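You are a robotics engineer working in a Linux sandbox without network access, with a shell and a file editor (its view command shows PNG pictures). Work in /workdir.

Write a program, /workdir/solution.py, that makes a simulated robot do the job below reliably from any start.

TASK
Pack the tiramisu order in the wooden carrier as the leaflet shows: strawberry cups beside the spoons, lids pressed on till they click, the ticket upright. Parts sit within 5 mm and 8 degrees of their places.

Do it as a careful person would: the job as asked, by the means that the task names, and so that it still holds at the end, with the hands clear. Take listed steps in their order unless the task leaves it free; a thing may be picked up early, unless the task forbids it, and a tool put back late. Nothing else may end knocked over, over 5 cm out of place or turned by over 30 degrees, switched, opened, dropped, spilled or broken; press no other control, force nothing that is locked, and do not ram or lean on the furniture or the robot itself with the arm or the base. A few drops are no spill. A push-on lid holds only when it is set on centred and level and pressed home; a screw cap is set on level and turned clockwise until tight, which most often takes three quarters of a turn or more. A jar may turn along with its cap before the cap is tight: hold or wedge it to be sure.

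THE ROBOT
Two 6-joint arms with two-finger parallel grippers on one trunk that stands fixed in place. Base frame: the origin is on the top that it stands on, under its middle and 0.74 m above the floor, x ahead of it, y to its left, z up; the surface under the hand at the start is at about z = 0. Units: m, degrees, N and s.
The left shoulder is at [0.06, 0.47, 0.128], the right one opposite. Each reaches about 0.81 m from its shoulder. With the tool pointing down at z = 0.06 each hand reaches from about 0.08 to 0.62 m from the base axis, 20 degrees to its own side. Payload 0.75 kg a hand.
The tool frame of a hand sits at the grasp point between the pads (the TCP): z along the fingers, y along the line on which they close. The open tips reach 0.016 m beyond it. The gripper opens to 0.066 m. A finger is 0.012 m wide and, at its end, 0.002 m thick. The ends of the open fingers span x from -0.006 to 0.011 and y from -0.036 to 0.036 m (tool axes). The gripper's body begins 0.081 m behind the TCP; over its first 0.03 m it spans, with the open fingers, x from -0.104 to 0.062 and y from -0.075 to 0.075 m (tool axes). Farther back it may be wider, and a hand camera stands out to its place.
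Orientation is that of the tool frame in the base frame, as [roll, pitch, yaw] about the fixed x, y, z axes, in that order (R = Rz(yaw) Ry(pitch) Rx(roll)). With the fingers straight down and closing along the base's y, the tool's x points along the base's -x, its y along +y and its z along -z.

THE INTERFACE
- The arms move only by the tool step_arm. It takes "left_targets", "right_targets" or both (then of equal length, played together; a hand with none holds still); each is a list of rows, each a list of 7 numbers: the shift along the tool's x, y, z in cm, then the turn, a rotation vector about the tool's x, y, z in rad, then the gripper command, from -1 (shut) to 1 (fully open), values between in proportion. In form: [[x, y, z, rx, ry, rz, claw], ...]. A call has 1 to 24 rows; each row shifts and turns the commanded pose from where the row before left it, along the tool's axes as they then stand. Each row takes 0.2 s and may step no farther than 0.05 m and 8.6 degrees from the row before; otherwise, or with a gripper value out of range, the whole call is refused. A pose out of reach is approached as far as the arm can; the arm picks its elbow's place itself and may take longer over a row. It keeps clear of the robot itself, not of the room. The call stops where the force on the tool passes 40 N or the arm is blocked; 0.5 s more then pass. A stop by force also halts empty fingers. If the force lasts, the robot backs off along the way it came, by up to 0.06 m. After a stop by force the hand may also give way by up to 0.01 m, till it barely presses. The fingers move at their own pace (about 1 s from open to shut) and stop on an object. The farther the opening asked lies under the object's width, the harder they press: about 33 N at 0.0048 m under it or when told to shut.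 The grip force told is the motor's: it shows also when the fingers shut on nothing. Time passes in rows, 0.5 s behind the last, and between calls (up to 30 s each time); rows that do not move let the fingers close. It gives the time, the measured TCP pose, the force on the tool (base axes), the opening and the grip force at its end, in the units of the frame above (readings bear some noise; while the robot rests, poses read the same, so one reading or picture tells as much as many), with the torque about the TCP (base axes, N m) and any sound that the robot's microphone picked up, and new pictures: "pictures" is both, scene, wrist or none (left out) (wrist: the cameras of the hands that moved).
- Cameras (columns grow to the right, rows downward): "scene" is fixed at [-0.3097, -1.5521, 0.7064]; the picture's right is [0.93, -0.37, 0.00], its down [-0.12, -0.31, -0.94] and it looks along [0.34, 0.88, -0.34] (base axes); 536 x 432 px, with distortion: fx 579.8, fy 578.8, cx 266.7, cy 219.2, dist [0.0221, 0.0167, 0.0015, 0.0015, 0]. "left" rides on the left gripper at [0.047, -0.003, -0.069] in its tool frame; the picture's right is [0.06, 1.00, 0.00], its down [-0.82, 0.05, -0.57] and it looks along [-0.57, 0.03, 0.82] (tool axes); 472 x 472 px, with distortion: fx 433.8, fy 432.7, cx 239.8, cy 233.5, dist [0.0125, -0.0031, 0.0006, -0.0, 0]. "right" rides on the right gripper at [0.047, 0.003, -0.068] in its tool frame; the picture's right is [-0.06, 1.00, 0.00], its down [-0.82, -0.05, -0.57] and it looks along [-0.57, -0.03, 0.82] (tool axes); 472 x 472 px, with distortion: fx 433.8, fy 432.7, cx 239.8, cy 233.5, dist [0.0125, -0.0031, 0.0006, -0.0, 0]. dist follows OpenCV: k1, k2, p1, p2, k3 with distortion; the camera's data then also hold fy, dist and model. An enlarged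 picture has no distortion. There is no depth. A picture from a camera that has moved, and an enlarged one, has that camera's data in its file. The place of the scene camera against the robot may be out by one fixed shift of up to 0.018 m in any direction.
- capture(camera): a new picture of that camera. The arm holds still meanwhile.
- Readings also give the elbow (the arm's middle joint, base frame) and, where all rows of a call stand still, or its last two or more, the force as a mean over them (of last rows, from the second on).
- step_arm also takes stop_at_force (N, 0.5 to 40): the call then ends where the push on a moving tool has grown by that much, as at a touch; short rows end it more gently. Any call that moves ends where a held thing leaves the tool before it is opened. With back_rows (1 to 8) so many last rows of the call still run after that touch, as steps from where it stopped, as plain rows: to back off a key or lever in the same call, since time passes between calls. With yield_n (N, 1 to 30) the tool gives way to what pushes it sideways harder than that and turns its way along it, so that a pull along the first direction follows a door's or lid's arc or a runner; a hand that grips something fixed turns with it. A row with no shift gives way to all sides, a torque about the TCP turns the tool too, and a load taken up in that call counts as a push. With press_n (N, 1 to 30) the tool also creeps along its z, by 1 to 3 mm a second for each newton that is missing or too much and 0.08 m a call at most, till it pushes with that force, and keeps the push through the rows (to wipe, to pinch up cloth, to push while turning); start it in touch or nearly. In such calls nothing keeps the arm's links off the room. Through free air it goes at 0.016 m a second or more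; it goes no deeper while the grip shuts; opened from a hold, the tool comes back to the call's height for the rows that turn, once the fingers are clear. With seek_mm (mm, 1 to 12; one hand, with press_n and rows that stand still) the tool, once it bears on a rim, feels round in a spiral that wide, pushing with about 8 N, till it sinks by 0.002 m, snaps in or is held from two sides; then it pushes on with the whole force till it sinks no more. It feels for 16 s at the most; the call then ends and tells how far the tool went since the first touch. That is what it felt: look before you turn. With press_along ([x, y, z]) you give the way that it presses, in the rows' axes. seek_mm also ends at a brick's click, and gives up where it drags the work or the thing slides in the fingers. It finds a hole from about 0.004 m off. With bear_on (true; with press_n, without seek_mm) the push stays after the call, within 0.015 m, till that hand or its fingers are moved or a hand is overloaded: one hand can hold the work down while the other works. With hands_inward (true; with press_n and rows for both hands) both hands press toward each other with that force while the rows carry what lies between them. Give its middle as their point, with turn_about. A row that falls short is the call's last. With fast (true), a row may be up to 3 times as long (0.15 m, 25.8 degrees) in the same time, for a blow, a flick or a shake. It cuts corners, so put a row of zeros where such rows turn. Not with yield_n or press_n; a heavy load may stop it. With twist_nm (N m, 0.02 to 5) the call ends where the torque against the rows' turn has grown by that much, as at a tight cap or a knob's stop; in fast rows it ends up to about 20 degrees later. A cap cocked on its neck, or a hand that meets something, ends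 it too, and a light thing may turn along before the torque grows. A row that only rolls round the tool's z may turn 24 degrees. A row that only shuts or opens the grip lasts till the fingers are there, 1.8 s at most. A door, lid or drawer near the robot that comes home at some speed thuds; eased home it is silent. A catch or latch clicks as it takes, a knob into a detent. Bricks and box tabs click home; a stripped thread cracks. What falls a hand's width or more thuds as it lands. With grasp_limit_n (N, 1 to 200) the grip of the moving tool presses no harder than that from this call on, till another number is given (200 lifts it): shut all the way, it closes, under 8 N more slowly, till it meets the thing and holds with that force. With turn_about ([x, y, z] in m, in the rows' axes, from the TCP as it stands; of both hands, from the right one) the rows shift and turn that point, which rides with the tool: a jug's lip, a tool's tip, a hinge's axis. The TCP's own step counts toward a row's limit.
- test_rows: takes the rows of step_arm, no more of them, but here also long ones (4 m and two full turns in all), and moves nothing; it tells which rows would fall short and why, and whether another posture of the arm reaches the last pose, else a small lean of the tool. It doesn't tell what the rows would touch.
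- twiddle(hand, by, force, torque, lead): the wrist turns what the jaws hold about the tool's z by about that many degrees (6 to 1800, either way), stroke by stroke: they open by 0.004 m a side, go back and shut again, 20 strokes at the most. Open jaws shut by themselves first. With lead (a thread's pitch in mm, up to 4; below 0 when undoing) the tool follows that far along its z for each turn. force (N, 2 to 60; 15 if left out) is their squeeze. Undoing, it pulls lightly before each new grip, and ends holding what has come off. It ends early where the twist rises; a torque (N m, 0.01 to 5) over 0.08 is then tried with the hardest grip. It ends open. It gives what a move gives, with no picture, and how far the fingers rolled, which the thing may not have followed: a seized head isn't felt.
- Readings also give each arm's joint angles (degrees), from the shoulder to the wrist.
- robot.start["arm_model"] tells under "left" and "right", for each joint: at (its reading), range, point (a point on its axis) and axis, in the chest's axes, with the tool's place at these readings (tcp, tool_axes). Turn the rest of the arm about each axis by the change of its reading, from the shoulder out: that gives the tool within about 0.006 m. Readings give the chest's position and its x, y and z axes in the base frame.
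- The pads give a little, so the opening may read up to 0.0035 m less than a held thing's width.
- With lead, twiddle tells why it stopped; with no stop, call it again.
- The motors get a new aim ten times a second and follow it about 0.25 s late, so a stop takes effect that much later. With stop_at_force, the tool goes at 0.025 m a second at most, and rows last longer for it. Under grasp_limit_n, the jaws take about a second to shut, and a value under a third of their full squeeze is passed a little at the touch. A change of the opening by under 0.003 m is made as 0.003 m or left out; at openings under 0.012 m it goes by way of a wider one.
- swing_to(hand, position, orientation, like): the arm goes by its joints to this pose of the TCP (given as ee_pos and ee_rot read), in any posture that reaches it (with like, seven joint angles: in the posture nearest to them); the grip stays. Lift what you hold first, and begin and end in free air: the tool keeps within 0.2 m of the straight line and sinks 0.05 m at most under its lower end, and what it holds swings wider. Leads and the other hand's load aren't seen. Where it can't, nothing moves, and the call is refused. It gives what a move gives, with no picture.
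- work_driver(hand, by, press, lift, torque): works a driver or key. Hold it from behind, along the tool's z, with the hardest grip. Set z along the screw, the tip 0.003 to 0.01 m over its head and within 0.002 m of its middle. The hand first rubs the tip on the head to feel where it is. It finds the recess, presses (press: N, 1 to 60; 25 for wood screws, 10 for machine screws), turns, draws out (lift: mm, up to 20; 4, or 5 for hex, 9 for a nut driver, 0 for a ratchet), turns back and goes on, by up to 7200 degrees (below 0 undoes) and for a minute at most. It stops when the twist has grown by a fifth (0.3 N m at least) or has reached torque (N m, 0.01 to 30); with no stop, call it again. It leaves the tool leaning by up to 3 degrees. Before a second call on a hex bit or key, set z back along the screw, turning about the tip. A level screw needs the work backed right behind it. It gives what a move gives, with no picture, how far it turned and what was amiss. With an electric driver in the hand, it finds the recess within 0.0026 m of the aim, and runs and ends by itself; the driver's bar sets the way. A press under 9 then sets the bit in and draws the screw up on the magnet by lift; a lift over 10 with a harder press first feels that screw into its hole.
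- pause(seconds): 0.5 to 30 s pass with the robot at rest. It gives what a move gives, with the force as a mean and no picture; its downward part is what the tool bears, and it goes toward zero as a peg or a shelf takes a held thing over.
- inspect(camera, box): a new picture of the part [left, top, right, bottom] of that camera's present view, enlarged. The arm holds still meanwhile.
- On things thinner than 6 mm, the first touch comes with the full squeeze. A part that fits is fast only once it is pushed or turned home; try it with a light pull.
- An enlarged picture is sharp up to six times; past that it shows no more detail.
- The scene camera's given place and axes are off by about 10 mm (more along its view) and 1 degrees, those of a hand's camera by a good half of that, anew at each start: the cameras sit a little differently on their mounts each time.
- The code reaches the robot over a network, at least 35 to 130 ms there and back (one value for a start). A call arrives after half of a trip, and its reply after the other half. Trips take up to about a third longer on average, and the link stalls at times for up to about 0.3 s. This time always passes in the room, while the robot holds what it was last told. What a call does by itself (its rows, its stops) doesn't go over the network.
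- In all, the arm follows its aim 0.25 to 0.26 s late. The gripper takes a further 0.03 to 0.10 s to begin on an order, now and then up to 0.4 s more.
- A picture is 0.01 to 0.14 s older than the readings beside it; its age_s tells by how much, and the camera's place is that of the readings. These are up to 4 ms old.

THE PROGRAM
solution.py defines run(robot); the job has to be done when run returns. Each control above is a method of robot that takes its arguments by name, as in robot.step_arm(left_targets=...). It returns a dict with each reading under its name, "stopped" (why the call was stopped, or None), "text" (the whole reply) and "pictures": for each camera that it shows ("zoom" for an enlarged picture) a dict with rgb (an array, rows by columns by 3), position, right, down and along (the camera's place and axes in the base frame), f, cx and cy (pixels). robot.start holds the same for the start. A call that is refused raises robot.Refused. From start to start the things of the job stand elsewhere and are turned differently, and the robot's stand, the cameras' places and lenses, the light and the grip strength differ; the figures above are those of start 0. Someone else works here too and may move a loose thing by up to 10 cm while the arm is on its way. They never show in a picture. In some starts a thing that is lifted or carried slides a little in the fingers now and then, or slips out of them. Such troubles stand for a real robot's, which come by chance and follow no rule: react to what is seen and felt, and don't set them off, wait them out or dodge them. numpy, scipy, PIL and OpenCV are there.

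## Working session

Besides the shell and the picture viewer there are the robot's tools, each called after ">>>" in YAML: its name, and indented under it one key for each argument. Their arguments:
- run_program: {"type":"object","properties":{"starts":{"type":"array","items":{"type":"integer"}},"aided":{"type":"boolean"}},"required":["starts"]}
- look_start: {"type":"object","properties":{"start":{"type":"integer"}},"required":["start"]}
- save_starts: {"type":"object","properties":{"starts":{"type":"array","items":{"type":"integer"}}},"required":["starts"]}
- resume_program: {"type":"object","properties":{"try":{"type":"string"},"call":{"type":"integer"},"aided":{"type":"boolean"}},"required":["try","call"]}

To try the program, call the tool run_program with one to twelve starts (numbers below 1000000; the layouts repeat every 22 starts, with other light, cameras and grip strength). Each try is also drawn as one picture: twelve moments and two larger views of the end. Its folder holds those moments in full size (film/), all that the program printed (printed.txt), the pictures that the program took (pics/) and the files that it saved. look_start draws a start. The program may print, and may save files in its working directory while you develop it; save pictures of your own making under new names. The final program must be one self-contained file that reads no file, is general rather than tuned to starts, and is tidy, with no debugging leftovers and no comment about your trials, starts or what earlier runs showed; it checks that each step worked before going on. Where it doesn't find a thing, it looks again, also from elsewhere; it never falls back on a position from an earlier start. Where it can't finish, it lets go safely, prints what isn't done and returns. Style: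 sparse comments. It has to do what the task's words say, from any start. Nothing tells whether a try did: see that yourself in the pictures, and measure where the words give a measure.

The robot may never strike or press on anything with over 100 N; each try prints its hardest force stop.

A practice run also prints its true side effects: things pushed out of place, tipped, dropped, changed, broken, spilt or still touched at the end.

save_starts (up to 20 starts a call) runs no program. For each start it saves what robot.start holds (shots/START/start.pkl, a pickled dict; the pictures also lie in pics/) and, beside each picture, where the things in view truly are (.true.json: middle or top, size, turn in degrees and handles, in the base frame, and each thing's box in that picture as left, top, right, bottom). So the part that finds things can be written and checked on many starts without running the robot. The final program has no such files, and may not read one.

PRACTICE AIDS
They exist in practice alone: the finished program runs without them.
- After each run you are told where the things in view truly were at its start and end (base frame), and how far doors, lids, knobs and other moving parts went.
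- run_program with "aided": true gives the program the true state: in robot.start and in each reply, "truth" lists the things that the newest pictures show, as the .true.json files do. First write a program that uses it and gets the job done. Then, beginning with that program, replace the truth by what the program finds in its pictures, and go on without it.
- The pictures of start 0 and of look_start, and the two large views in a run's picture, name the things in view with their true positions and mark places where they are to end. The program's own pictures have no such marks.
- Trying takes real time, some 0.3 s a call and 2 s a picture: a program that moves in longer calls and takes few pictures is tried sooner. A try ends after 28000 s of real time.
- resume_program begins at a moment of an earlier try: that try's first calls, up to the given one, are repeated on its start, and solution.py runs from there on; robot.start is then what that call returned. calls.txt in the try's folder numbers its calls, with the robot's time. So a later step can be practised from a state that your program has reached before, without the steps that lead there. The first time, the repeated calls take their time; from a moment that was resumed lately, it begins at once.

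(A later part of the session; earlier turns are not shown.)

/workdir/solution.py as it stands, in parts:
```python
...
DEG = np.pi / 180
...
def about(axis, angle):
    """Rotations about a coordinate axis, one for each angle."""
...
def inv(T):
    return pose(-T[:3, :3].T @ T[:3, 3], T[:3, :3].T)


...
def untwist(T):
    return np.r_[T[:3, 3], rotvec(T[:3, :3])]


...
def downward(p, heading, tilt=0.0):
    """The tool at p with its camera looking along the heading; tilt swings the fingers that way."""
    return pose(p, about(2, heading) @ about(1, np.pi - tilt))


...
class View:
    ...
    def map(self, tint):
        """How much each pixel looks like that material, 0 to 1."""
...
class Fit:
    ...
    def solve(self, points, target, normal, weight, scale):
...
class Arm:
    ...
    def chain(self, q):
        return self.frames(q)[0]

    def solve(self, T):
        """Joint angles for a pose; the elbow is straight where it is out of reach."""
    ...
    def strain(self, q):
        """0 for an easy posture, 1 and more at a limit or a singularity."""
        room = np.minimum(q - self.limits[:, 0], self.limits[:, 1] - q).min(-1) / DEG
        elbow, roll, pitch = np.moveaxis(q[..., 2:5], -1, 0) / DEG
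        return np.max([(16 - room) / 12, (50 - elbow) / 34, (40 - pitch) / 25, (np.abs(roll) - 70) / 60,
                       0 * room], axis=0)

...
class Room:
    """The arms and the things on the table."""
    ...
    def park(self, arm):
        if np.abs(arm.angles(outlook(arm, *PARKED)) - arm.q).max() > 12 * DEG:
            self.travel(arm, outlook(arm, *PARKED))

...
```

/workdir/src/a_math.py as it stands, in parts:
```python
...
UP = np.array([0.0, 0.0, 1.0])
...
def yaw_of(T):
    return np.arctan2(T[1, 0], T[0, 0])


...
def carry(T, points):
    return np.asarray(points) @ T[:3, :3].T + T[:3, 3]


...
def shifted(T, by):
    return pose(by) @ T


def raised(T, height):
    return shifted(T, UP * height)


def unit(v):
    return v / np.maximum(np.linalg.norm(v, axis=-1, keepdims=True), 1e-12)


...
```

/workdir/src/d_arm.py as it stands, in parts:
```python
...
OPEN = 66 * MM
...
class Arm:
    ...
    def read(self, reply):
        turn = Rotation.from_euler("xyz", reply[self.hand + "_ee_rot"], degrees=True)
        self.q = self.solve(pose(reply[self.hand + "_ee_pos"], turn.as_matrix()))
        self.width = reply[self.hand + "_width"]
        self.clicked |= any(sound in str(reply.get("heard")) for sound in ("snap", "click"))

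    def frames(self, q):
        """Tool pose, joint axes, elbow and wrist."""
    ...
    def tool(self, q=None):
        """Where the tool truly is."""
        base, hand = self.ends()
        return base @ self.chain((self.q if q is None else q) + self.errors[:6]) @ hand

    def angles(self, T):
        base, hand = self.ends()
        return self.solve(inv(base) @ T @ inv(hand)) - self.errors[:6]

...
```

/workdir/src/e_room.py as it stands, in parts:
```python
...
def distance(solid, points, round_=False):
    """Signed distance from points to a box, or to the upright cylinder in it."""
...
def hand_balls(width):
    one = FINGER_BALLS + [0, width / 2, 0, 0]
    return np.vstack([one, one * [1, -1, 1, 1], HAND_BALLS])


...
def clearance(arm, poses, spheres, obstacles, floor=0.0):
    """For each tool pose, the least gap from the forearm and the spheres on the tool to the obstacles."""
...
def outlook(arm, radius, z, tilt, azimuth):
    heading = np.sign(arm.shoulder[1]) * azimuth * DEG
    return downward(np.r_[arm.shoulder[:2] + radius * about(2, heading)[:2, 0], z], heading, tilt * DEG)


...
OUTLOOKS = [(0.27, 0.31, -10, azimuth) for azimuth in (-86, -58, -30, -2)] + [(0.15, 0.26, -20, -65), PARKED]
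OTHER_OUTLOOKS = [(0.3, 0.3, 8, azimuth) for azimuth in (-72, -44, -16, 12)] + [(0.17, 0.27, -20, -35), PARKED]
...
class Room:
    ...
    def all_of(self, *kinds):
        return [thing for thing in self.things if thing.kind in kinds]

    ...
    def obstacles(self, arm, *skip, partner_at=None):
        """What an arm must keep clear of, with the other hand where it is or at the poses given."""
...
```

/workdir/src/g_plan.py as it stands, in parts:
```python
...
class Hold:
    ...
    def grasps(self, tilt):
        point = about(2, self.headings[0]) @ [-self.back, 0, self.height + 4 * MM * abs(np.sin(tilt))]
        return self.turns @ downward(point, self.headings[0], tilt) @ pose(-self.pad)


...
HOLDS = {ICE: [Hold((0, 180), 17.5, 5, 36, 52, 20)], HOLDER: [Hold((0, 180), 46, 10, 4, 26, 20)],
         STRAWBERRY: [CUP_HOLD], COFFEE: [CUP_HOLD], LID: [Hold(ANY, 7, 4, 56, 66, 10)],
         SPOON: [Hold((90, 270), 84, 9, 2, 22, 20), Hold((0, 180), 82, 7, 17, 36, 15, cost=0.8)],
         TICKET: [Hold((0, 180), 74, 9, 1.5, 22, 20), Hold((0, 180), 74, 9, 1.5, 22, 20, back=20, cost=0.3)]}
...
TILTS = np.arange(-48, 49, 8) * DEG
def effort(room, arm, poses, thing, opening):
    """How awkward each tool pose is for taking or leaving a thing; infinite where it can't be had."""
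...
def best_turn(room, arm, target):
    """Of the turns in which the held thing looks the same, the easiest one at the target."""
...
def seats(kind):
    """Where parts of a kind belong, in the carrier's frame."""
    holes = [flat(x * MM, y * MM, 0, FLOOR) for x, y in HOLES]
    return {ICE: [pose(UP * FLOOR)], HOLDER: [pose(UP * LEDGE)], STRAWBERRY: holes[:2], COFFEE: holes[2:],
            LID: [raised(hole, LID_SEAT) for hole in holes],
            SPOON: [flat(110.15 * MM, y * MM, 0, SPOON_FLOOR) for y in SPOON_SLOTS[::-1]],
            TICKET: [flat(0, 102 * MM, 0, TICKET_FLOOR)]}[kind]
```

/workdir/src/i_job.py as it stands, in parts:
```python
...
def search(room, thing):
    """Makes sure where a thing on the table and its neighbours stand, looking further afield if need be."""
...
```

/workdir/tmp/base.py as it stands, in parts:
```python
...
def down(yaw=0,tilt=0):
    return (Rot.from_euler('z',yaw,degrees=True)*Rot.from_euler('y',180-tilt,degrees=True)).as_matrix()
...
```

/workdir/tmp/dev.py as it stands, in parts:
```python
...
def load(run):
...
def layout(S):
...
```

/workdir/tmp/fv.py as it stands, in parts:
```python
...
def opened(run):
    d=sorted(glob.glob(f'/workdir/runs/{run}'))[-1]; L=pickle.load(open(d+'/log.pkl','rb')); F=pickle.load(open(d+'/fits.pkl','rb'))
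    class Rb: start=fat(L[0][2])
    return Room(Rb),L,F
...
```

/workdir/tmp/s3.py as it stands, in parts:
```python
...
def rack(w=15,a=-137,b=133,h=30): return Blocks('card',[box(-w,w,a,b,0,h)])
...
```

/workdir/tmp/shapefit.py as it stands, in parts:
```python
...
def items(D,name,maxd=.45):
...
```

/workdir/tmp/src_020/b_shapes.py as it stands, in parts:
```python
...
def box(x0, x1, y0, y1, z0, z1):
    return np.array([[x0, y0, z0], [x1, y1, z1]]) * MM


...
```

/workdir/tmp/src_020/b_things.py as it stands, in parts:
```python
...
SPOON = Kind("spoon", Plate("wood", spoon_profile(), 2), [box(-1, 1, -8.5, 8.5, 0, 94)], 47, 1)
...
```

View /workdir/runs/021_start8/film.png

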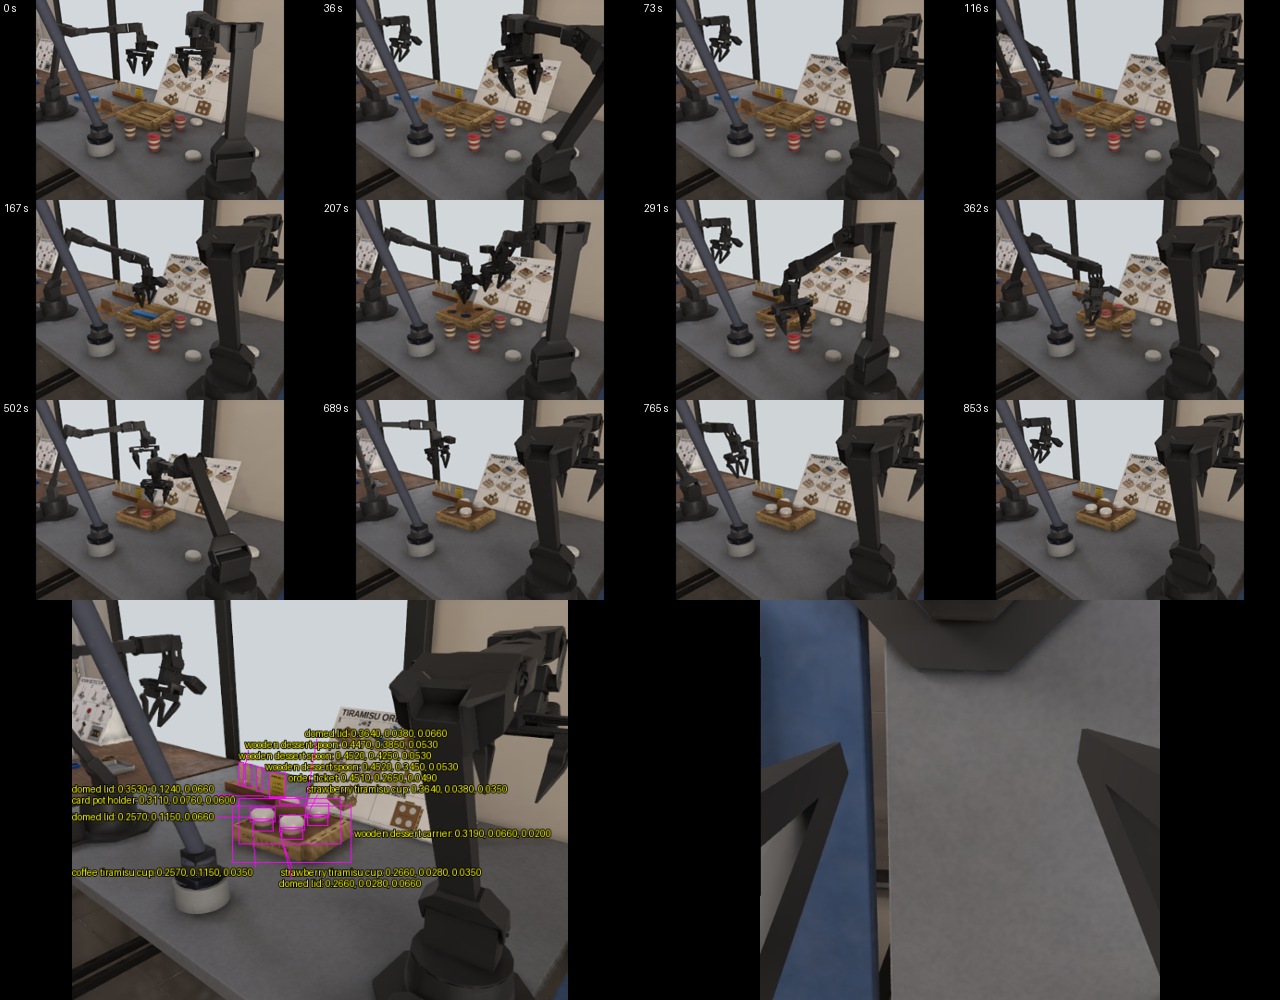

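```bash
cd /workdir; cat build.py; cp solution.py tmp/sol_021.py; cat > tmp/x6.py <<'E'
import pickle
def run(robot):
    R=Room(robot); rng=np.random.default_rng(1); out=[]
    for a in R.arms: R.park(a)
    for i in range(700):
        a=R.arms[i%2]
        while True:
            az=rng.uniform(-100,20)*DEG*np.sign(a.shoulder[1]); z=rng.choice([rng.uniform(0.015,0.1),rng.uniform(0.1,0.25)],p=[.7,.3])
            head=az+rng.uniform(-170,170)*DEG; tilt=rng.uniform(-45,45)*DEG
            d=about(2,az)[:,0]
            Ts=np.array([downward(np.r_[a.shoulder[:2],z]+d*r,head,tilt) for r in np.linspace(0.33,0.06,28)])
            q=a.solve(Ts); ok=(a.strain(q)<1.0)&(np.abs(q-q[0]).max(1)<100*DEG)
            n=np.argmin(np.r_[ok,False])
            if n>10: break
        qs=list(np.linspace(a.command,q[0],7)[1:])+list(q[np.unique(np.linspace(1,n-1,17).round().astype(int))])
        rows=[]; prev=a.command
        for c in qs:
            s=untwist(inv(a.chain(prev))@a.chain(c)); rows.append([*map(float,s[:3]*100),*map(float,s[3:]),1.0]); prev=c
        try: r=robot.test_rows(**{a.hand+'_targets':rows}); r={k:v for k,v in r.items() if k!='pictures'}
        except robot.Refused as e: r={'refused':str(e)}
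        out.append((a.hand,np.array(qs),r))
    pickle.dump(out,open('probe.pkl','wb'))
E
python3 build.py tmp/x6.py; tail -3 solution.py
```

```text
import sys,glob
parts=sorted(glob.glob('/workdir/src/*.py'))+sys.argv[1:]
open('/workdir/solution.py','w').write('\n'.join(open(p).read().rstrip('\n')+'\n' for p in parts).replace('\n\n\n\n','\n\n\n'))
        except robot.Refused as e: r={'refused':str(e)}
        out.append((a.hand,np.array(qs),r))
    pickle.dump(out,open('probe.pkl','wb'))
```

>>> run_program:
  starts: [2]

```text
start 2: the program ran to its end; ended at 73 s after 702 calls; force stops 0; side effects: none; picture: runs/022_start2/film.png
truly, at the start (base frame, m): wooden dessert carrier middle [0.347, 0.07, 0.02], turned -90.0 degrees; ice pack middle [0.292, 0.588, 0.012], turned 2.0 degrees; card pot holder middle [0.281, 0.342, 0.029], turned -69.0 degrees; coffee tiramisu cup middle [0.295, -0.092, 0.03], turned -135.0 degrees; strawberry tiramisu cup middle [0.171, -0.188, 0.03], turned 94.0 degrees; coffee tiramisu cup middle [0.387, -0.12, 0.03], turned -125.0 degrees; strawberry tiramisu cup middle [0.25, -0.215, 0.03], turned -124.0 degrees; wooden dessert spoon middle [0.502, 0.465, 0.053], turned -90.0 degrees; wooden dessert spoon middle [0.502, 0.425, 0.053], turned -90.0 degrees; wooden dessert spoon middle [0.497, 0.385, 0.053], turned -90.0 degrees; wooden dessert spoon middle [0.502, 0.345, 0.053], turned -90.0 degrees; order ticket middle [0.501, 0.265, 0.049], turned -90.0 degrees; domed lid middle [0.196, -0.367, 0.008], turned 55.0 degrees; domed lid middle [0.327, -0.422, 0.008], turned 140.0 degrees; domed lid middle [0.468, -0.123, 0.008], turned -77.0 degrees; domed lid middle [0.381, -0.3, 0.008], turned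 -4.0 degrees
truly, at the end (base frame, m): wooden dessert carrier middle [0.347, 0.07, 0.02], turned -90.0 degrees; ice pack middle [0.292, 0.588, 0.012], turned 2.0 degrees; card pot holder middle [0.281, 0.342, 0.029], turned -69.0 degrees; coffee tiramisu cup middle [0.295, -0.092, 0.03], turned -135.0 degrees; strawberry tiramisu cup middle [0.171, -0.188, 0.03], turned 94.0 degrees; coffee tiramisu cup middle [0.387, -0.12, 0.03], turned -125.0 degrees; strawberry tiramisu cup middle [0.25, -0.215, 0.03], turned -124.0 degrees; wooden dessert spoon middle [0.502, 0.465, 0.053], turned -90.0 degrees; wooden dessert spoon middle [0.502, 0.425, 0.053], turned -90.0 degrees; wooden dessert spoon middle [0.497, 0.385, 0.053], turned -90.0 degrees; wooden dessert spoon middle [0.502, 0.345, 0.053], turned -90.0 degrees; order ticket middle [0.501, 0.265, 0.049], turned -90.0 degrees; domed lid middle [0.196, -0.367, 0.008], turned 55.0 degrees; domed lid middle [0.327, -0.422, 0.008], turned 140.0 degrees; domed lid middle [0.468, -0.123, 0.008], turned -77.0 degrees; domed lid middle [0.381, -0.3, 0.008], turned -4.0 degrees
```

```bash
cd /workdir; python3 - <<'E'
import pickle,re,collections
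P=pickle.load(open('runs/022_start2/probe.pkl','rb'))
for p in P[:8]: print(p[0],len(p[1]),{k:v for k,v in p[2].items() if k=='text'})
c=collections.Counter()
for p in P:
    for m in set(re.findall(r"row \d+: ([^;)]*)",str(p[2].get('text')))): c[re.sub(r'\d+','N',m)]+=1
print(c)
E
```

```text
left 23 {'text': "left hand would fall short: row 21, 22, 23 (row 21: the arm would meet the robot's body; short by 0.008 m and 0.0 degrees; no clear posture reaches the last pose from here)"}
right 23 {'text': "right hand would fall short: row 17, 18, 19, 20, 21, 22, 23 (row 17: the arm would meet the robot's body; short by 0.011 m and 0.0 degrees; no clear posture reaches the last pose from here)"}
left 23 {'text': "left hand would fall short: row 18, 19, 20, 21, 22, 23 (row 18: the arm would meet the robot's body; short by 0.012 m and 0.0 degrees; no clear posture reaches the last pose from here)"}
right 23 {'text': "right hand would fall short: row 18, 19, 20, 21, 22, 23 (row 18: the arm would meet the robot's body; short by 0.014 m and 0.0 degrees; no clear posture reaches the last pose from here)"}
left 23 {'text': "left hand would fall short: row 22, 23 (row 22: the arm would meet the robot's body; short by 0.006 m and 0.0 degrees; no clear posture reaches the last pose from here; it does with the tool turned by [-8.0, 11.0, -6.0] degrees about the base axes)"}
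right 23 {'text': "right hand would fall short: row 16, 17, 18, 19, 20, 21, 22, 23 (row 16: the arm would meet the robot's body; short by 0.019 m and 0.0 degrees; no clear posture reaches the last pose from here)"}
left 23 {'text': "left hand would fall short: row 16, 17, 18, 19, 20, 21, 22, 23 (row 16: the arm would meet the robot's body; short by 0.006 m and 0.0 degrees; no clear posture reaches the last pose from here)"}
right 23 {'text': 'every row is in reach'}
Counter({"the arm would meet the robot's body": 568, "the arm can't take that pose from this posture": 1})
```

```bash
cd /workdir; cat > tmp/t32.py <<'E'
exec(open('/workdir/tmp/dev.py').read())
import re
P=pickle.load(open('/workdir/runs/022_start2/probe.pkl','rb')); R=layout(2)
D=[]  # (arm, q of last ok, q of first bad)
for hand,qs,r in P:
    a=getattr(R,hand); m=re.search(r"\(row (\d+): the arm would meet",r['text'])
    if m:
        n=int(m[1])-1
        if n>6: D+=[(a,qs[n-1],0),(a,qs[n],1)]
    elif 'every' in r['text']: D.append((a,qs[-1],0))
print(len(D))
B=hand_balls(OPEN); rows=[]
for a,q,bad in D:
    T,ax,el,wr=a.frames(q); p=carry(T,B[:,:3])-np.r_[a.shoulder[:2],0]
    rows.append((p,q,bad,el-np.r_[a.shoulder[:2],0],T,a))
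bad=np.array([r[2] for r in rows])
def score(f,name):
    d=np.array([f(r) for r in rows])*1e3
    print(name,'ok',np.percentile(d[bad==0],[0,5,50,95]),'bad',np.percentile(d[bad==1],[5,50,90,97,100]))
    return d
if __name__=='__main__':
  for top in (80,120,165,200):
    score(lambda r:(distance(box(-70,70,-70,70,0,top),r[0],True)-B[:,3]).min(),'cyl%d'%top)
  def seg(p,a,b):
    t=np.clip((p-a)@(b-a)/((b-a)@(b-a)),0,1); return np.linalg.norm(p-a-t[:,None]*(b-a),axis=1)
  d=score(lambda r:min((distance(box(-70,70,-70,70,0,165),r[0],True)-B[:,3]).min(),(seg(r[0],np.array([0,0,.128]),r[3])-B[:,3]-.035).min()),'both')
  for i in np.argsort(-d*bad)[:25]:
    p,q,_,el,T,a=rows[i]; k=np.argmin(distance(box(-70,70,-70,70,0,165),p,True)-B[:,3]); print('%.0f'%d[i],a.hand[0],q/DEG,(T[:3,3]-np.r_[a.shoulder[:2],0])*1e3,B[k,:3]*1e3,p[k]*1e3)
E
python3 tmp/t32.py
```

```text
1261
cyl80 ok [  0.4   19.43  45.38 129.22] bad [ 10.79  29.24  41.01  67.03 110.09]
cyl120 ok [-23.13  -3.71  31.12  89.22] bad [-15.35  14.19  34.09  40.04  70.09]
cyl165 ok [-42.93 -27.62  18.35  53.89] bad [-37.8    1.71  25.71  36.05  44.78]
cyl200 ok [-58.73 -39.19  10.09  46.29] bad [-48.05  -4.44  24.07  35.23  44.07]
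both ok [-42.93 -27.62  18.22  51.54] bad [-37.8    1.71  25.71  36.05  44.78]
45 l [-28.05 -91.4  126.58   1.86  87.51   2.81] [117.64 -55.32  92.86] [  7.48 -34.22  16.  ] [ 87.02 -76.7   83.45]
44 r [ 41.35 -85.43 124.66   1.89  90.22   2.3 ] [93.12 90.71 88.98] [  7.48 -34.22  16.  ] [101.87  53.98  81.39]
43 r [ 25.99 -80.32 124.96  -2.09  87.93  -2.2 ] [119.86  50.33  71.68] [ 7.48 34.22 16.  ] [88.96 72.3  64.97]
43 r [ 50.35 -78.88 132.61 -23.86  69.06 156.85] [148.13  60.47  27.72] [-14.3  -46.98 -42.  ] [101.48  75.73  69.75]
41 r [-16.76 -84.62 127.59   3.63  83.61   4.44] [127.52 -25.29  67.9 ] [  7.48 -34.22  16.  ] [ 99.91 -50.8   59.54]
40 r [ 27.97 -74.69 125.68   3.7   83.7    3.3 ] [108.25  71.99  48.1 ] [  7.48 -34.22  16.  ] [106.19  34.02  42.02]
40 l [-18.18 -81.01 129.53  10.26  75.97  11.72] [139.68  -9.51  42.72] [  7.48 -34.22  16.  ] [107.29 -28.45  34.04]
40 l [-28.18 -90.95 128.91 -12.06  82.2  161.93] [ 98.36 -99.62  79.99] [-89. -29. -97.] [ 77.2  -68.56 209.45]
38 l [-40.51 -81.96 127.91  11.08  80.69  12.58] [127.08 -58.73  57.49] [  7.48 -34.22  16.  ] [ 89.69 -63.2   49.45]
38 l [-17.35 -82.48 128.68  11.44  79.28  13.25] [139.97  -2.93  54.71] [  7.48 -34.22  16.  ] [107.14 -21.26  46.38]
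38 r [ 69.95 -78.51 135.66 -31.64  64.52 153.06] [137.31 100.24  20.19] [-29.5 -60.5 -96.5] [ 66.15 103.95 113.82]
38 r [ 12.98 -90.22 129.38  -5.41  81.97  -8.04] [129.56  10.7   74.06] [ 7.48 34.22 16.  ] [102.5   36.32  64.32]
37 r [ -56.48  -85.48  143.02   52.44   52.97 -138.24] [198.01 -69.94  26.1 ] [ 48.5  60.5 -96.5] [ 83.76 -89.96  69.35]
37 r [ -4.8  -82.02 130.38   5.81  76.43   6.71] [129.7    8.82  43.28] [  7.48 -34.22  16.  ] [106.22 -20.41  34.5 ]
37 r [ 58.9  -80.76 124.73   5.6   89.37   5.84] [ 49.68 120.13  76.98] [  7.48 -34.22  16.  ] [65.78 85.74 70.56]
37 l [ -3.94 -84.24 129.61  12.53  78.5   15.21] [136.    33.22  56.21] [  7.48 -34.22  16.  ] [107.43   8.9   47.53]
36 r [ -32.45  -76.27  128.06   15.78   80.56 -166.06] [137.9  -24.16  46.34] [-2.7  34.22 16.  ] [102.34 -33.02  36.77]
36 r [ 70.65 -77.35 128.02 -13.27  79.41 -12.68] [ 86.46 110.11  44.84] [ 7.48 34.22 16.  ] [52.39 93.58 37.82]
35 l [ 27.65 -85.2  125.11 -16.81  92.07 161.62] [139.77   8.02  98.34] [ -2.7  -34.22  16.  ] [104.71  18.76  88.87]
35 l [ 10.21 -92.7  131.33  -4.07  78.46  -6.94] [129.67   9.25  68.73] [ 48.   2. -74.] [120.83   8.33 156.51]
35 r [ 39.27 -87.04 134.72  -6.92  69.31 -10.09] [113.38  63.6   34.51] [ 48.5  60.5 -96.5] [ 65.84 101.04 142.49]
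35 r [ 37.33 -83.16 134.84   9.72  64.38  13.28] [ 90.23 107.04  18.45] [ 48.5 -60.5 -96.5] [109.46  49.68 126.45]
35 l [-50.66 -89.67 129.08  -7.52  83.06 169.34] [  60.68 -114.97   76.16] [-89. -29. -97.] [ 60.94 -78.9  206.05]
34 r [  23.48  -83.55  141.07   45.32   61.03 -145.49] [ 82.27 171.26  31.22] [-10.   60.5 -96.5] [ 81.81  87.7  109.26]
34 r [ 21.01 -81.33 125.48  -9.08  89.12 170.62] [129.04  15.77  77.74] [ -2.7  -34.22  16.  ] [99.03 36.77 68.11]
```

```bash
cd /workdir; cat > tmp/t33.py <<'E'
exec(open('/workdir/tmp/t32.py').read().split("if __name__")[0])
def seg(p,a,b):
    t=np.clip((p-a)@(b-a)/((b-a)@(b-a)),0,1); return np.linalg.norm(p-a-t[:,None]*(b-a),axis=1)
up=np.array([(seg(r[0],np.array([0,0,.128]),r[3])-B[:,3]).min() for r in rows])*1e3
res=[]
for top in (60,80,100,120,140,165):
    c=np.array([(distance(box(-70,70,-70,70,0,top),r[0],True)-B[:,3]).min() for r in rows])*1e3
    for m1 in range(20,50,2):
        for m2 in range(50,120,4):
            d=np.minimum(c-m1,up-m2); res.append((((d>0)&(bad==1)).sum()*8+((d<0)&(bad==0)).sum(),top,m1,m2,((d>0)&(bad==1)).sum(),((d<0)&(bad==0)).sum(),d[bad==1].max()))
for r in sorted(res)[:8]: print(r)
print(np.percentile(up[bad==0],[0,1,5,25]))
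_,top,m1,m2=sorted(res)[0][:4]
c=np.array([(distance(box(-70,70,-70,70,0,top),r[0],True)-B[:,3]).min() for r in rows])*1e3; d=np.minimum(c-m1,up-m2)
for i in np.argsort(-d*bad)[:8]:
    p,q,_,el,T,a=rows[i]; print('%.0f c%.0f u%.0f'%(d[i],c[i],up[i]),a.hand[0],q/DEG,(T[:3,3]-np.r_[a.shoulder[:2],0])*1e3)
a=R.left
for o in OUTLOOKS[-3:]+OTHER_OUTLOOKS[-2:]:
    q=a.angles(outlook(a,*o)); T,ax,el,wr=a.frames(q); p=carry(T,B[:,:3]); print(o,(seg(p,a.shoulder,el)-B[:,3]).min(),q/DEG)
E
python3 tmp/t33.py
```

```text
1261
(np.int64(423), 60, 48, 54, np.int64(11), np.int64(335), np.float64(5.722430507989301))
(np.int64(427), 60, 48, 50, np.int64(15), np.int64(307), np.float64(5.722430507989301))
(np.int64(432), 60, 48, 58, np.int64(10), np.int64(352), np.float64(4.010715936552955))
(np.int64(436), 60, 48, 62, np.int64(8), np.int64(372), np.float64(4.010715936552955))
(np.int64(438), 60, 46, 54, np.int64(18), np.int64(294), np.float64(7.1347444654965315))
(np.int64(439), 60, 46, 58, np.int64(16), np.int64(311), np.float64(6.010715936552955))
(np.int64(441), 80, 46, 54, np.int64(1), np.int64(433), np.float64(0.09095209594562448))
(np.int64(445), 60, 46, 62, np.int64(14), np.int64(333), np.float64(6.010715936552955))
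[20.77 27.22 38.03 58.72]
6 c54 u61 r [  -5.06 -114.05  145.5    -8.19   50.96   43.84] [155.89 -36.02  54.09]
4 c52 u60 l [ -65.37 -112.41  146.    -17.45   48.7    66.45] [  27.4  -167.78   52.56]
4 c52 u95 l [-31.4  -87.41 136.66  12.52  57.29  25.78] [151.97 -50.06  17.37]
2 c50 u115 l [-28.05 -91.4  126.58   1.86  87.51   2.81] [117.64 -55.32  92.86]
2 c50 u68 r [  25.21 -105.68  144.31    8.46   46.78  -57.16] [143.45  91.23  37.28]
1 c51 u55 r [  72.64 -115.36  146.1    11.74   51.1   -53.25] [ 16.58 159.14  56.07]
1 c49 u90 r [ 101.78 -106.94  146.79  -57.29   25.6   -98.56] [ 20.14 259.22  77.1 ]
1 c49 u64 l [ -18.02 -110.42  147.     13.44   44.68  -53.86] [168.75 -20.54  41.48]
(0.27, 0.31, -10, -2) 0.2074971208857369 [ -2.   -87.42  73.29   0.   114.12   0.  ]
(0.15, 0.26, -20, -65) 0.1664517979464603 [ -65.   -105.28  100.56   -0.    114.72    0.  ]
(0.15, 0.26, -20, -5) 0.16645179794646048 [  -5.   -105.28  100.56    0.    114.72    0.  ]
(0.17, 0.27, -20, -35) 0.1761157539467611 [ -35.   -101.34   95.63    0.    115.71    0.  ]
(0.15, 0.26, -20, -5) 0.16645179794646048 [  -5.   -105.28  100.56    0.    114.72    0.  ]
```

```bash
cd /workdir; python3 tmp/fv.py 021_start7 406 407+408 427 428+429
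```

```text
406 carrier 0.94 16 [ 0.99 -0.48 -0.06 -0.08 -0.02 -0.1 ] [0.4  1.04 0.44 0.25 0.2  0.25]
407 ticket 0.97 56 [-2.49 -0.38  0.86 -0.26  1.6   0.02] [3.75 0.66 1.35 0.45 3.07 0.1 ]
408 carrier 1.00 16 [ 0.04 -0.17  0.1  -0.01 -0.    0.02] [1.46 0.23 1.2  0.28 0.3  0.25]
427 carrier 1.00 15 [ 1.14 -0.49 -0.07 -0.09 -0.03 -0.1 ] [0.4  1.05 0.45 0.26 0.2  0.25]
428 ticket 1.00 38 [-0.15  0.   -0.25 -0.05  0.41  0.04] [4.4  0.53 1.78 0.36 2.96 0.14]
429 carrier 1.00 29 [-0.02  0.16  0.11  0.01  0.   -0.01] [1.38 0.22 1.09 0.3  0.3  0.23]
```

View /workdir/tmp/m.png

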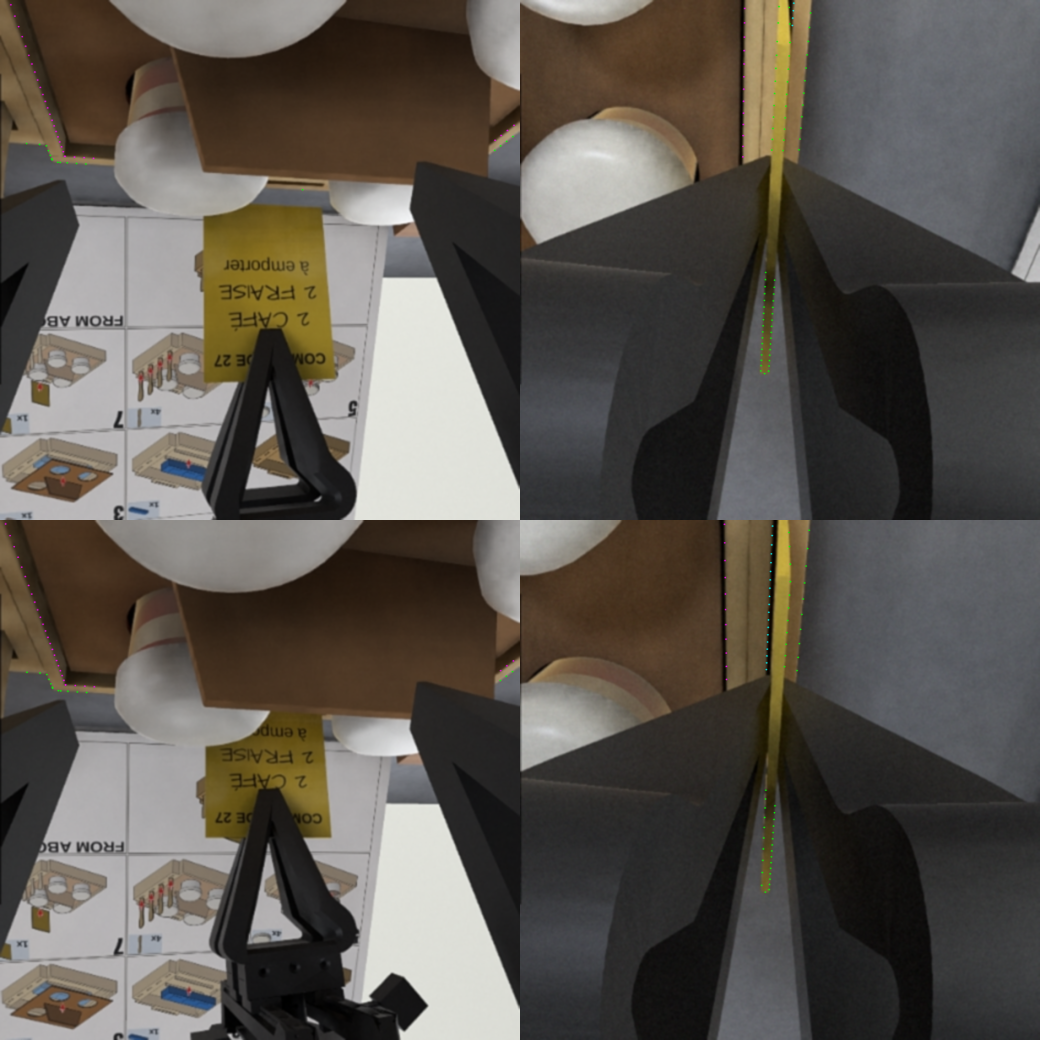

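```bash
cd /workdir; cp -r src tmp/src_021; cat > tmp/st.py <<'E'
# state RUN CALL -> room at the checkpoint before that call, with arms read at the call
exec(open('/workdir/tmp/fv.py').read().split("if __name__")[0])
def state(run,call):
    R,L,F=opened(run); d=sorted(glob.glob(f'/workdir/runs/{run}'))[-1]; S=pickle.load(open(d+'/states.pkl','rb'))
    st=pickle.loads(S[max(k for k in S if k<=call)])
    for a,s in zip(R.arms,st['arms']): vars(a).update(s)
    for t,s in zip(R.things,st['things']): vars(t).update(s); t.base=None if s['base'] is None else R.things[s['base']]
    for n,k,r in L[:call+1]:
        for a in R.arms:
            if a.hand+'_ee_pos' in r: a.read(r)
    return R,L,F
E
cat > tmp/t34.py <<'E'
exec(open('/workdir/tmp/st.py').read())
R,L,F=state('021_start8',561); a=R.left; th=max(R.all_of(SPOON),key=lambda t:t.T[1,3])
a.load,a.hold,a.grip=th,HOLDS[SPOON][0],a.mount@F[325]['M']
seat=seats(SPOON)[0]; seat=seat@best_turn(R,a,R.carrier.T@seat); down=R.carrier.T@seat@inv(a.grip)
print(a.q/DEG,a.angles(down)/DEG,a.strain(a.angles(down)),down[:3,3])
inward = np.r_[unit((a.shoulder - down[:3, 3])[:2]), 0]
poses = np.array([shifted(down, UP * .072 + inward * pull) for pull in np.arange(0, 0.1, 0.015)]); print(a.strain(a.angles(poses)))
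goal=poses[np.argmax(a.strain(a.angles(poses)) < 0.85)]
for lift in (0,.02,.04,.07,.1):
    print(lift,a.angles(raised(a.tool(),lift))/DEG,a.strain(a.angles(raised(a.tool(),lift))),a.angles(raised(goal,lift))/DEG,a.strain(a.angles(raised(goal,lift))))
E
python3 tmp/t34.py
```

```text
[ -0.48 -45.74  54.62  -0.4  114.64   1.1 ] [-67.88 -34.02  40.5   32.52  75.   101.09] 0.2794442947418396 [ 0.37 -0.03  0.1 ]
[0.69 0.41 0.18 0.   0.   0.   0.  ]
0 [ -0.48 -45.74  54.62  -0.4  114.64   1.1 ] 0.3903434376204176 [-67.88 -33.86  26.42  31.44  86.89 108.42] 0.6934741602209651
0.02 [ -0.48 -46.33  51.78  -0.43 118.07   1.04] 0.6759400294490319 [-67.88 -32.19  19.42  31.43  91.46 111.15] 0.8993682064235974
0.04 [ -0.48 -46.65  48.5   -0.46 121.67   0.97] 0.9761419426737313 [-67.88 -27.17   5.73  31.89  98.88 115.65] 1.3021146196112159
0.07 [ -0.48 -46.52  42.54  -0.54 127.5    0.84] 1.4614721901137615 [-67.88 -26.86  -0.    32.49 103.51 118.56] 1.4706726294628165
0.1 [ -0.48 -45.4   34.84  -0.65 134.07   0.66] 2.0096633791808687 [-67.88 -29.29  -0.    32.84 105.57 119.9 ] 1.4706726294628165
```

```bash
cd /workdir; cat >> tmp/t34.py <<'E'
a.load=None; h=HOLDS[SPOON][0]; tg=R.carrier.T@seats(SPOON)[0]
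for tilt in TILTS:
    g=h.grasps(tilt); print(round(tilt/DEG),effort(R,a,th.T@g,th,h.opening),effort(R,a,tg@g,th,h.opening),a.strain(a.angles(tg@g)),clearance(a,tg@g,hand_balls(h.opening),R.obstacles(a,th,partner_at=[]),-1)*1e3)
E
python3 tmp/t34.py | tail -13
```

```text
-48 [inf inf] [ inf 0.31] [1.47 0.03] [-15.97  14.24]
-40 [1.05  inf] [ inf 0.26] [1.47 0.14] [-9.28 26.21]
-32 [0.09  inf] [ inf 0.26] [1.47 0.29] [ 9.34 26.55]
-24 [0.05  inf] [ inf 0.61] [1.47 0.48] [25.71 26.81]
-16 [0.02  inf] [inf inf] [1.47 0.73] [27.89 26.84]
-8 [0.01  inf] [inf inf] [1.47 1.14] [27.4  26.92]
0 [ 0. inf] [inf inf] [1.47 1.47] [26.9  26.91]
8 [0.01  inf] [inf inf] [1.39 1.47] [26.94 27.41]
16 [0.02  inf] [inf inf] [0.8  1.47] [27.02 27.91]
24 [0.05  inf] [0.77  inf] [0.53 1.47] [27.04 28.1 ]
32 [0.26  inf] [0.27  inf] [0.33 1.47] [27.09 28.02]
40 [inf inf] [0.24  inf] [0.18 1.47] [27.03 27.93]
48 [inf inf] [0.31  inf] [0.06 1.47] [26.8  19.02]
```

```bash
cd /workdir; cat > tmp/t33.py <<'E'
exec(open('/workdir/tmp/t32.py').read().split("if __name__")[0])
el=np.array([r[1][2] for r in rows])/DEG
def cyl(r,top): return np.array([(distance(box(-r,r,-r,r,0,top),x[0],True)-B[:,3]).min() for x in rows])*1e3
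C={k:cyl(*k) for k in [(r,t) for r in (108,112,116) for t in (80,90,100,110,120)]+[(r,t) for r in (70,80,90,100) for t in (120,130,145,165)]}
res=[]
for k1 in C:
  for k2 in C:
    if k1[0]>100>=k2[0]:
      for e in (142,144,146,150):
        d=np.minimum(np.minimum(C[k1],C[k2]),e-el); fo=((d>0)&(bad==1)).sum(); res.append((int(fo*15+((d<0)&(bad==0)).sum()),k1,k2,e,int(fo),float(d[bad==1].max().round(1))))
for r in sorted(res)[:12]: print(r)
E
python3 tmp/t33.py; cat tmp/ed.py; grep -n "leaflet" -i tmp/x*.py | head -5; grep -n "Fit(" src/*.py tmp/fv.py tmp/t24.py
```

```text
1261
(536, (116, 90), (70, 165), 150, 9, 22.7)
(538, (116, 90), (70, 165), 142, 8, 14.7)
(540, (116, 90), (70, 165), 146, 9, 18.7)
(545, (116, 90), (70, 165), 144, 9, 16.7)
(555, (116, 90), (80, 165), 142, 8, 14.7)
(561, (116, 90), (80, 165), 146, 9, 18.7)
(561, (116, 90), (80, 165), 150, 9, 22.7)
(563, (116, 100), (70, 165), 150, 8, 22.7)
(564, (116, 90), (80, 165), 144, 9, 16.7)
(565, (116, 100), (70, 165), 146, 8, 18.7)
(567, (116, 90), (90, 165), 146, 8, 18.7)
(567, (116, 90), (90, 165), 150, 8, 22.7)
def sub(f,a,b,n=1):
    f='/workdir/'+f; s=open(f).read(); assert a in s,(f,a); open(f,'w').write(s.replace(a,b) if n==0 else s.replace(a,b,n))
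def cut(f,a,b,new):
    f='/workdir/'+f; s=open(f).read(); i=s.index(a); j=s.index(b,i) if b else len(s); open(f,'w').write(s[:i]+new+s[j:])
tmp/x2.py:16:    for t in by('leaflet'): R.things.append(Thing(LEAFLET,flat(t['centre'][0]-.0965-.02,t['centre'][1])))
src/f_survey.py:20:    fit = Fit(view, thing.kind.shape, M, cov, int(np.clip(reach, 5, 70)), screens)
src/f_survey.py:156:    fits = [Fit(view, Fingers(view.width), inv(told @ pose(UP * depth * MM)), cov, 70) for depth in (0, -6, 6, -12, 12)]
tmp/fv.py:12:    return Fit(v,KINDS[r['kind']].shape,r['guess'],np.linalg.inv(r['prior']),r['reach'],r['behind'])
```

View /workdir/shots/17/pics/000_scene.png

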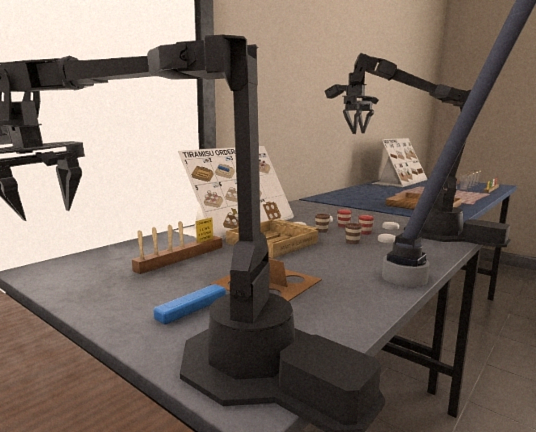

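```bash
cd /workdir; python3 - <<'E'
exec(open('/workdir/tmp/st.py').read())
for run in ['021_start1','021_start2','021_start7','021_start8']:
    R,L,F=state(run,500); tr=[t for n,k,r in L for t in (r.get('truth') or {'things':[]})['things'] if 'leaf' in t['name']] if isinstance(L[0][2].get('truth'),dict) else [t for n,k,r in L for t in (r.get('truth') or []) if 'leaf' in t['name']]
    print(run,R.leaflet.T[:2,3]*1e3,yaw_of(R.leaflet.T)/DEG,R.rack.T[:2,3]*1e3,R.carrier.T[:2,3]*1e3,tr[:1])
for S in (0,17):
  for f in sorted(glob.glob(f'/workdir/shots/{S}/pics/*scene*.true.json')):
    print([t for t in json.load(open(f))['things'] if not any(w in t['name'] for w in ('cup','lid','spoon','ice','holder'))])
E
```

```text
021_start1 [540.   8.] 0.0 [502.92 352.44] [372.37  77.87] []
021_start2 [528.  12.] -4.0 [501.7  350.14] [339.83  82.25] []
021_start7 [536.  12.] 0.0 [506.2  350.56] [315.13 100.93] [{'name': 'leaflet', 'centre': [0.628, 0.012, 0.133], 'size': [0.42, 0.193, 0.265], 'yaw': -92.0, 'tilt': 0, 'foot_top_z': [0.0, 0.265]}]
021_start8 [488. -24.] 0.0 [448.15 347.86] [307.46  74.37] []
[{'name': 'wooden dessert carrier', 'centre': [0.331, 0.049, 0.02], 'size': [0.22, 0.204, 0.04], 'yaw': -90.0, 'tilt': 0, 'foot_top_z': [0.0, 0.04], 'box': [220, 222, 298, 264]}, {'name': 'order ticket', 'centre': [0.501, 0.265, 0.049], 'size': [0.06, 0.002, 0.085], 'yaw': -90.0, 'tilt': 2, 'foot_top_z': [0.006, 0.091], 'box': [280, 195, 287, 216]}]
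[{'name': 'wooden dessert carrier', 'centre': [0.411, -0.024, 0.02], 'size': [0.22, 0.204, 0.04], 'yaw': -94.0, 'tilt': 0, 'foot_top_z': [0.0, 0.04], 'box': [226, 219, 318, 259]}, {'name': 'order ticket', 'centre': [0.502, 0.165, 0.049], 'size': [0.06, 0.002, 0.085], 'yaw': -90.0, 'tilt': 2, 'foot_top_z': [0.006, 0.091], 'box': [196, 217, 213, 243]}]
```

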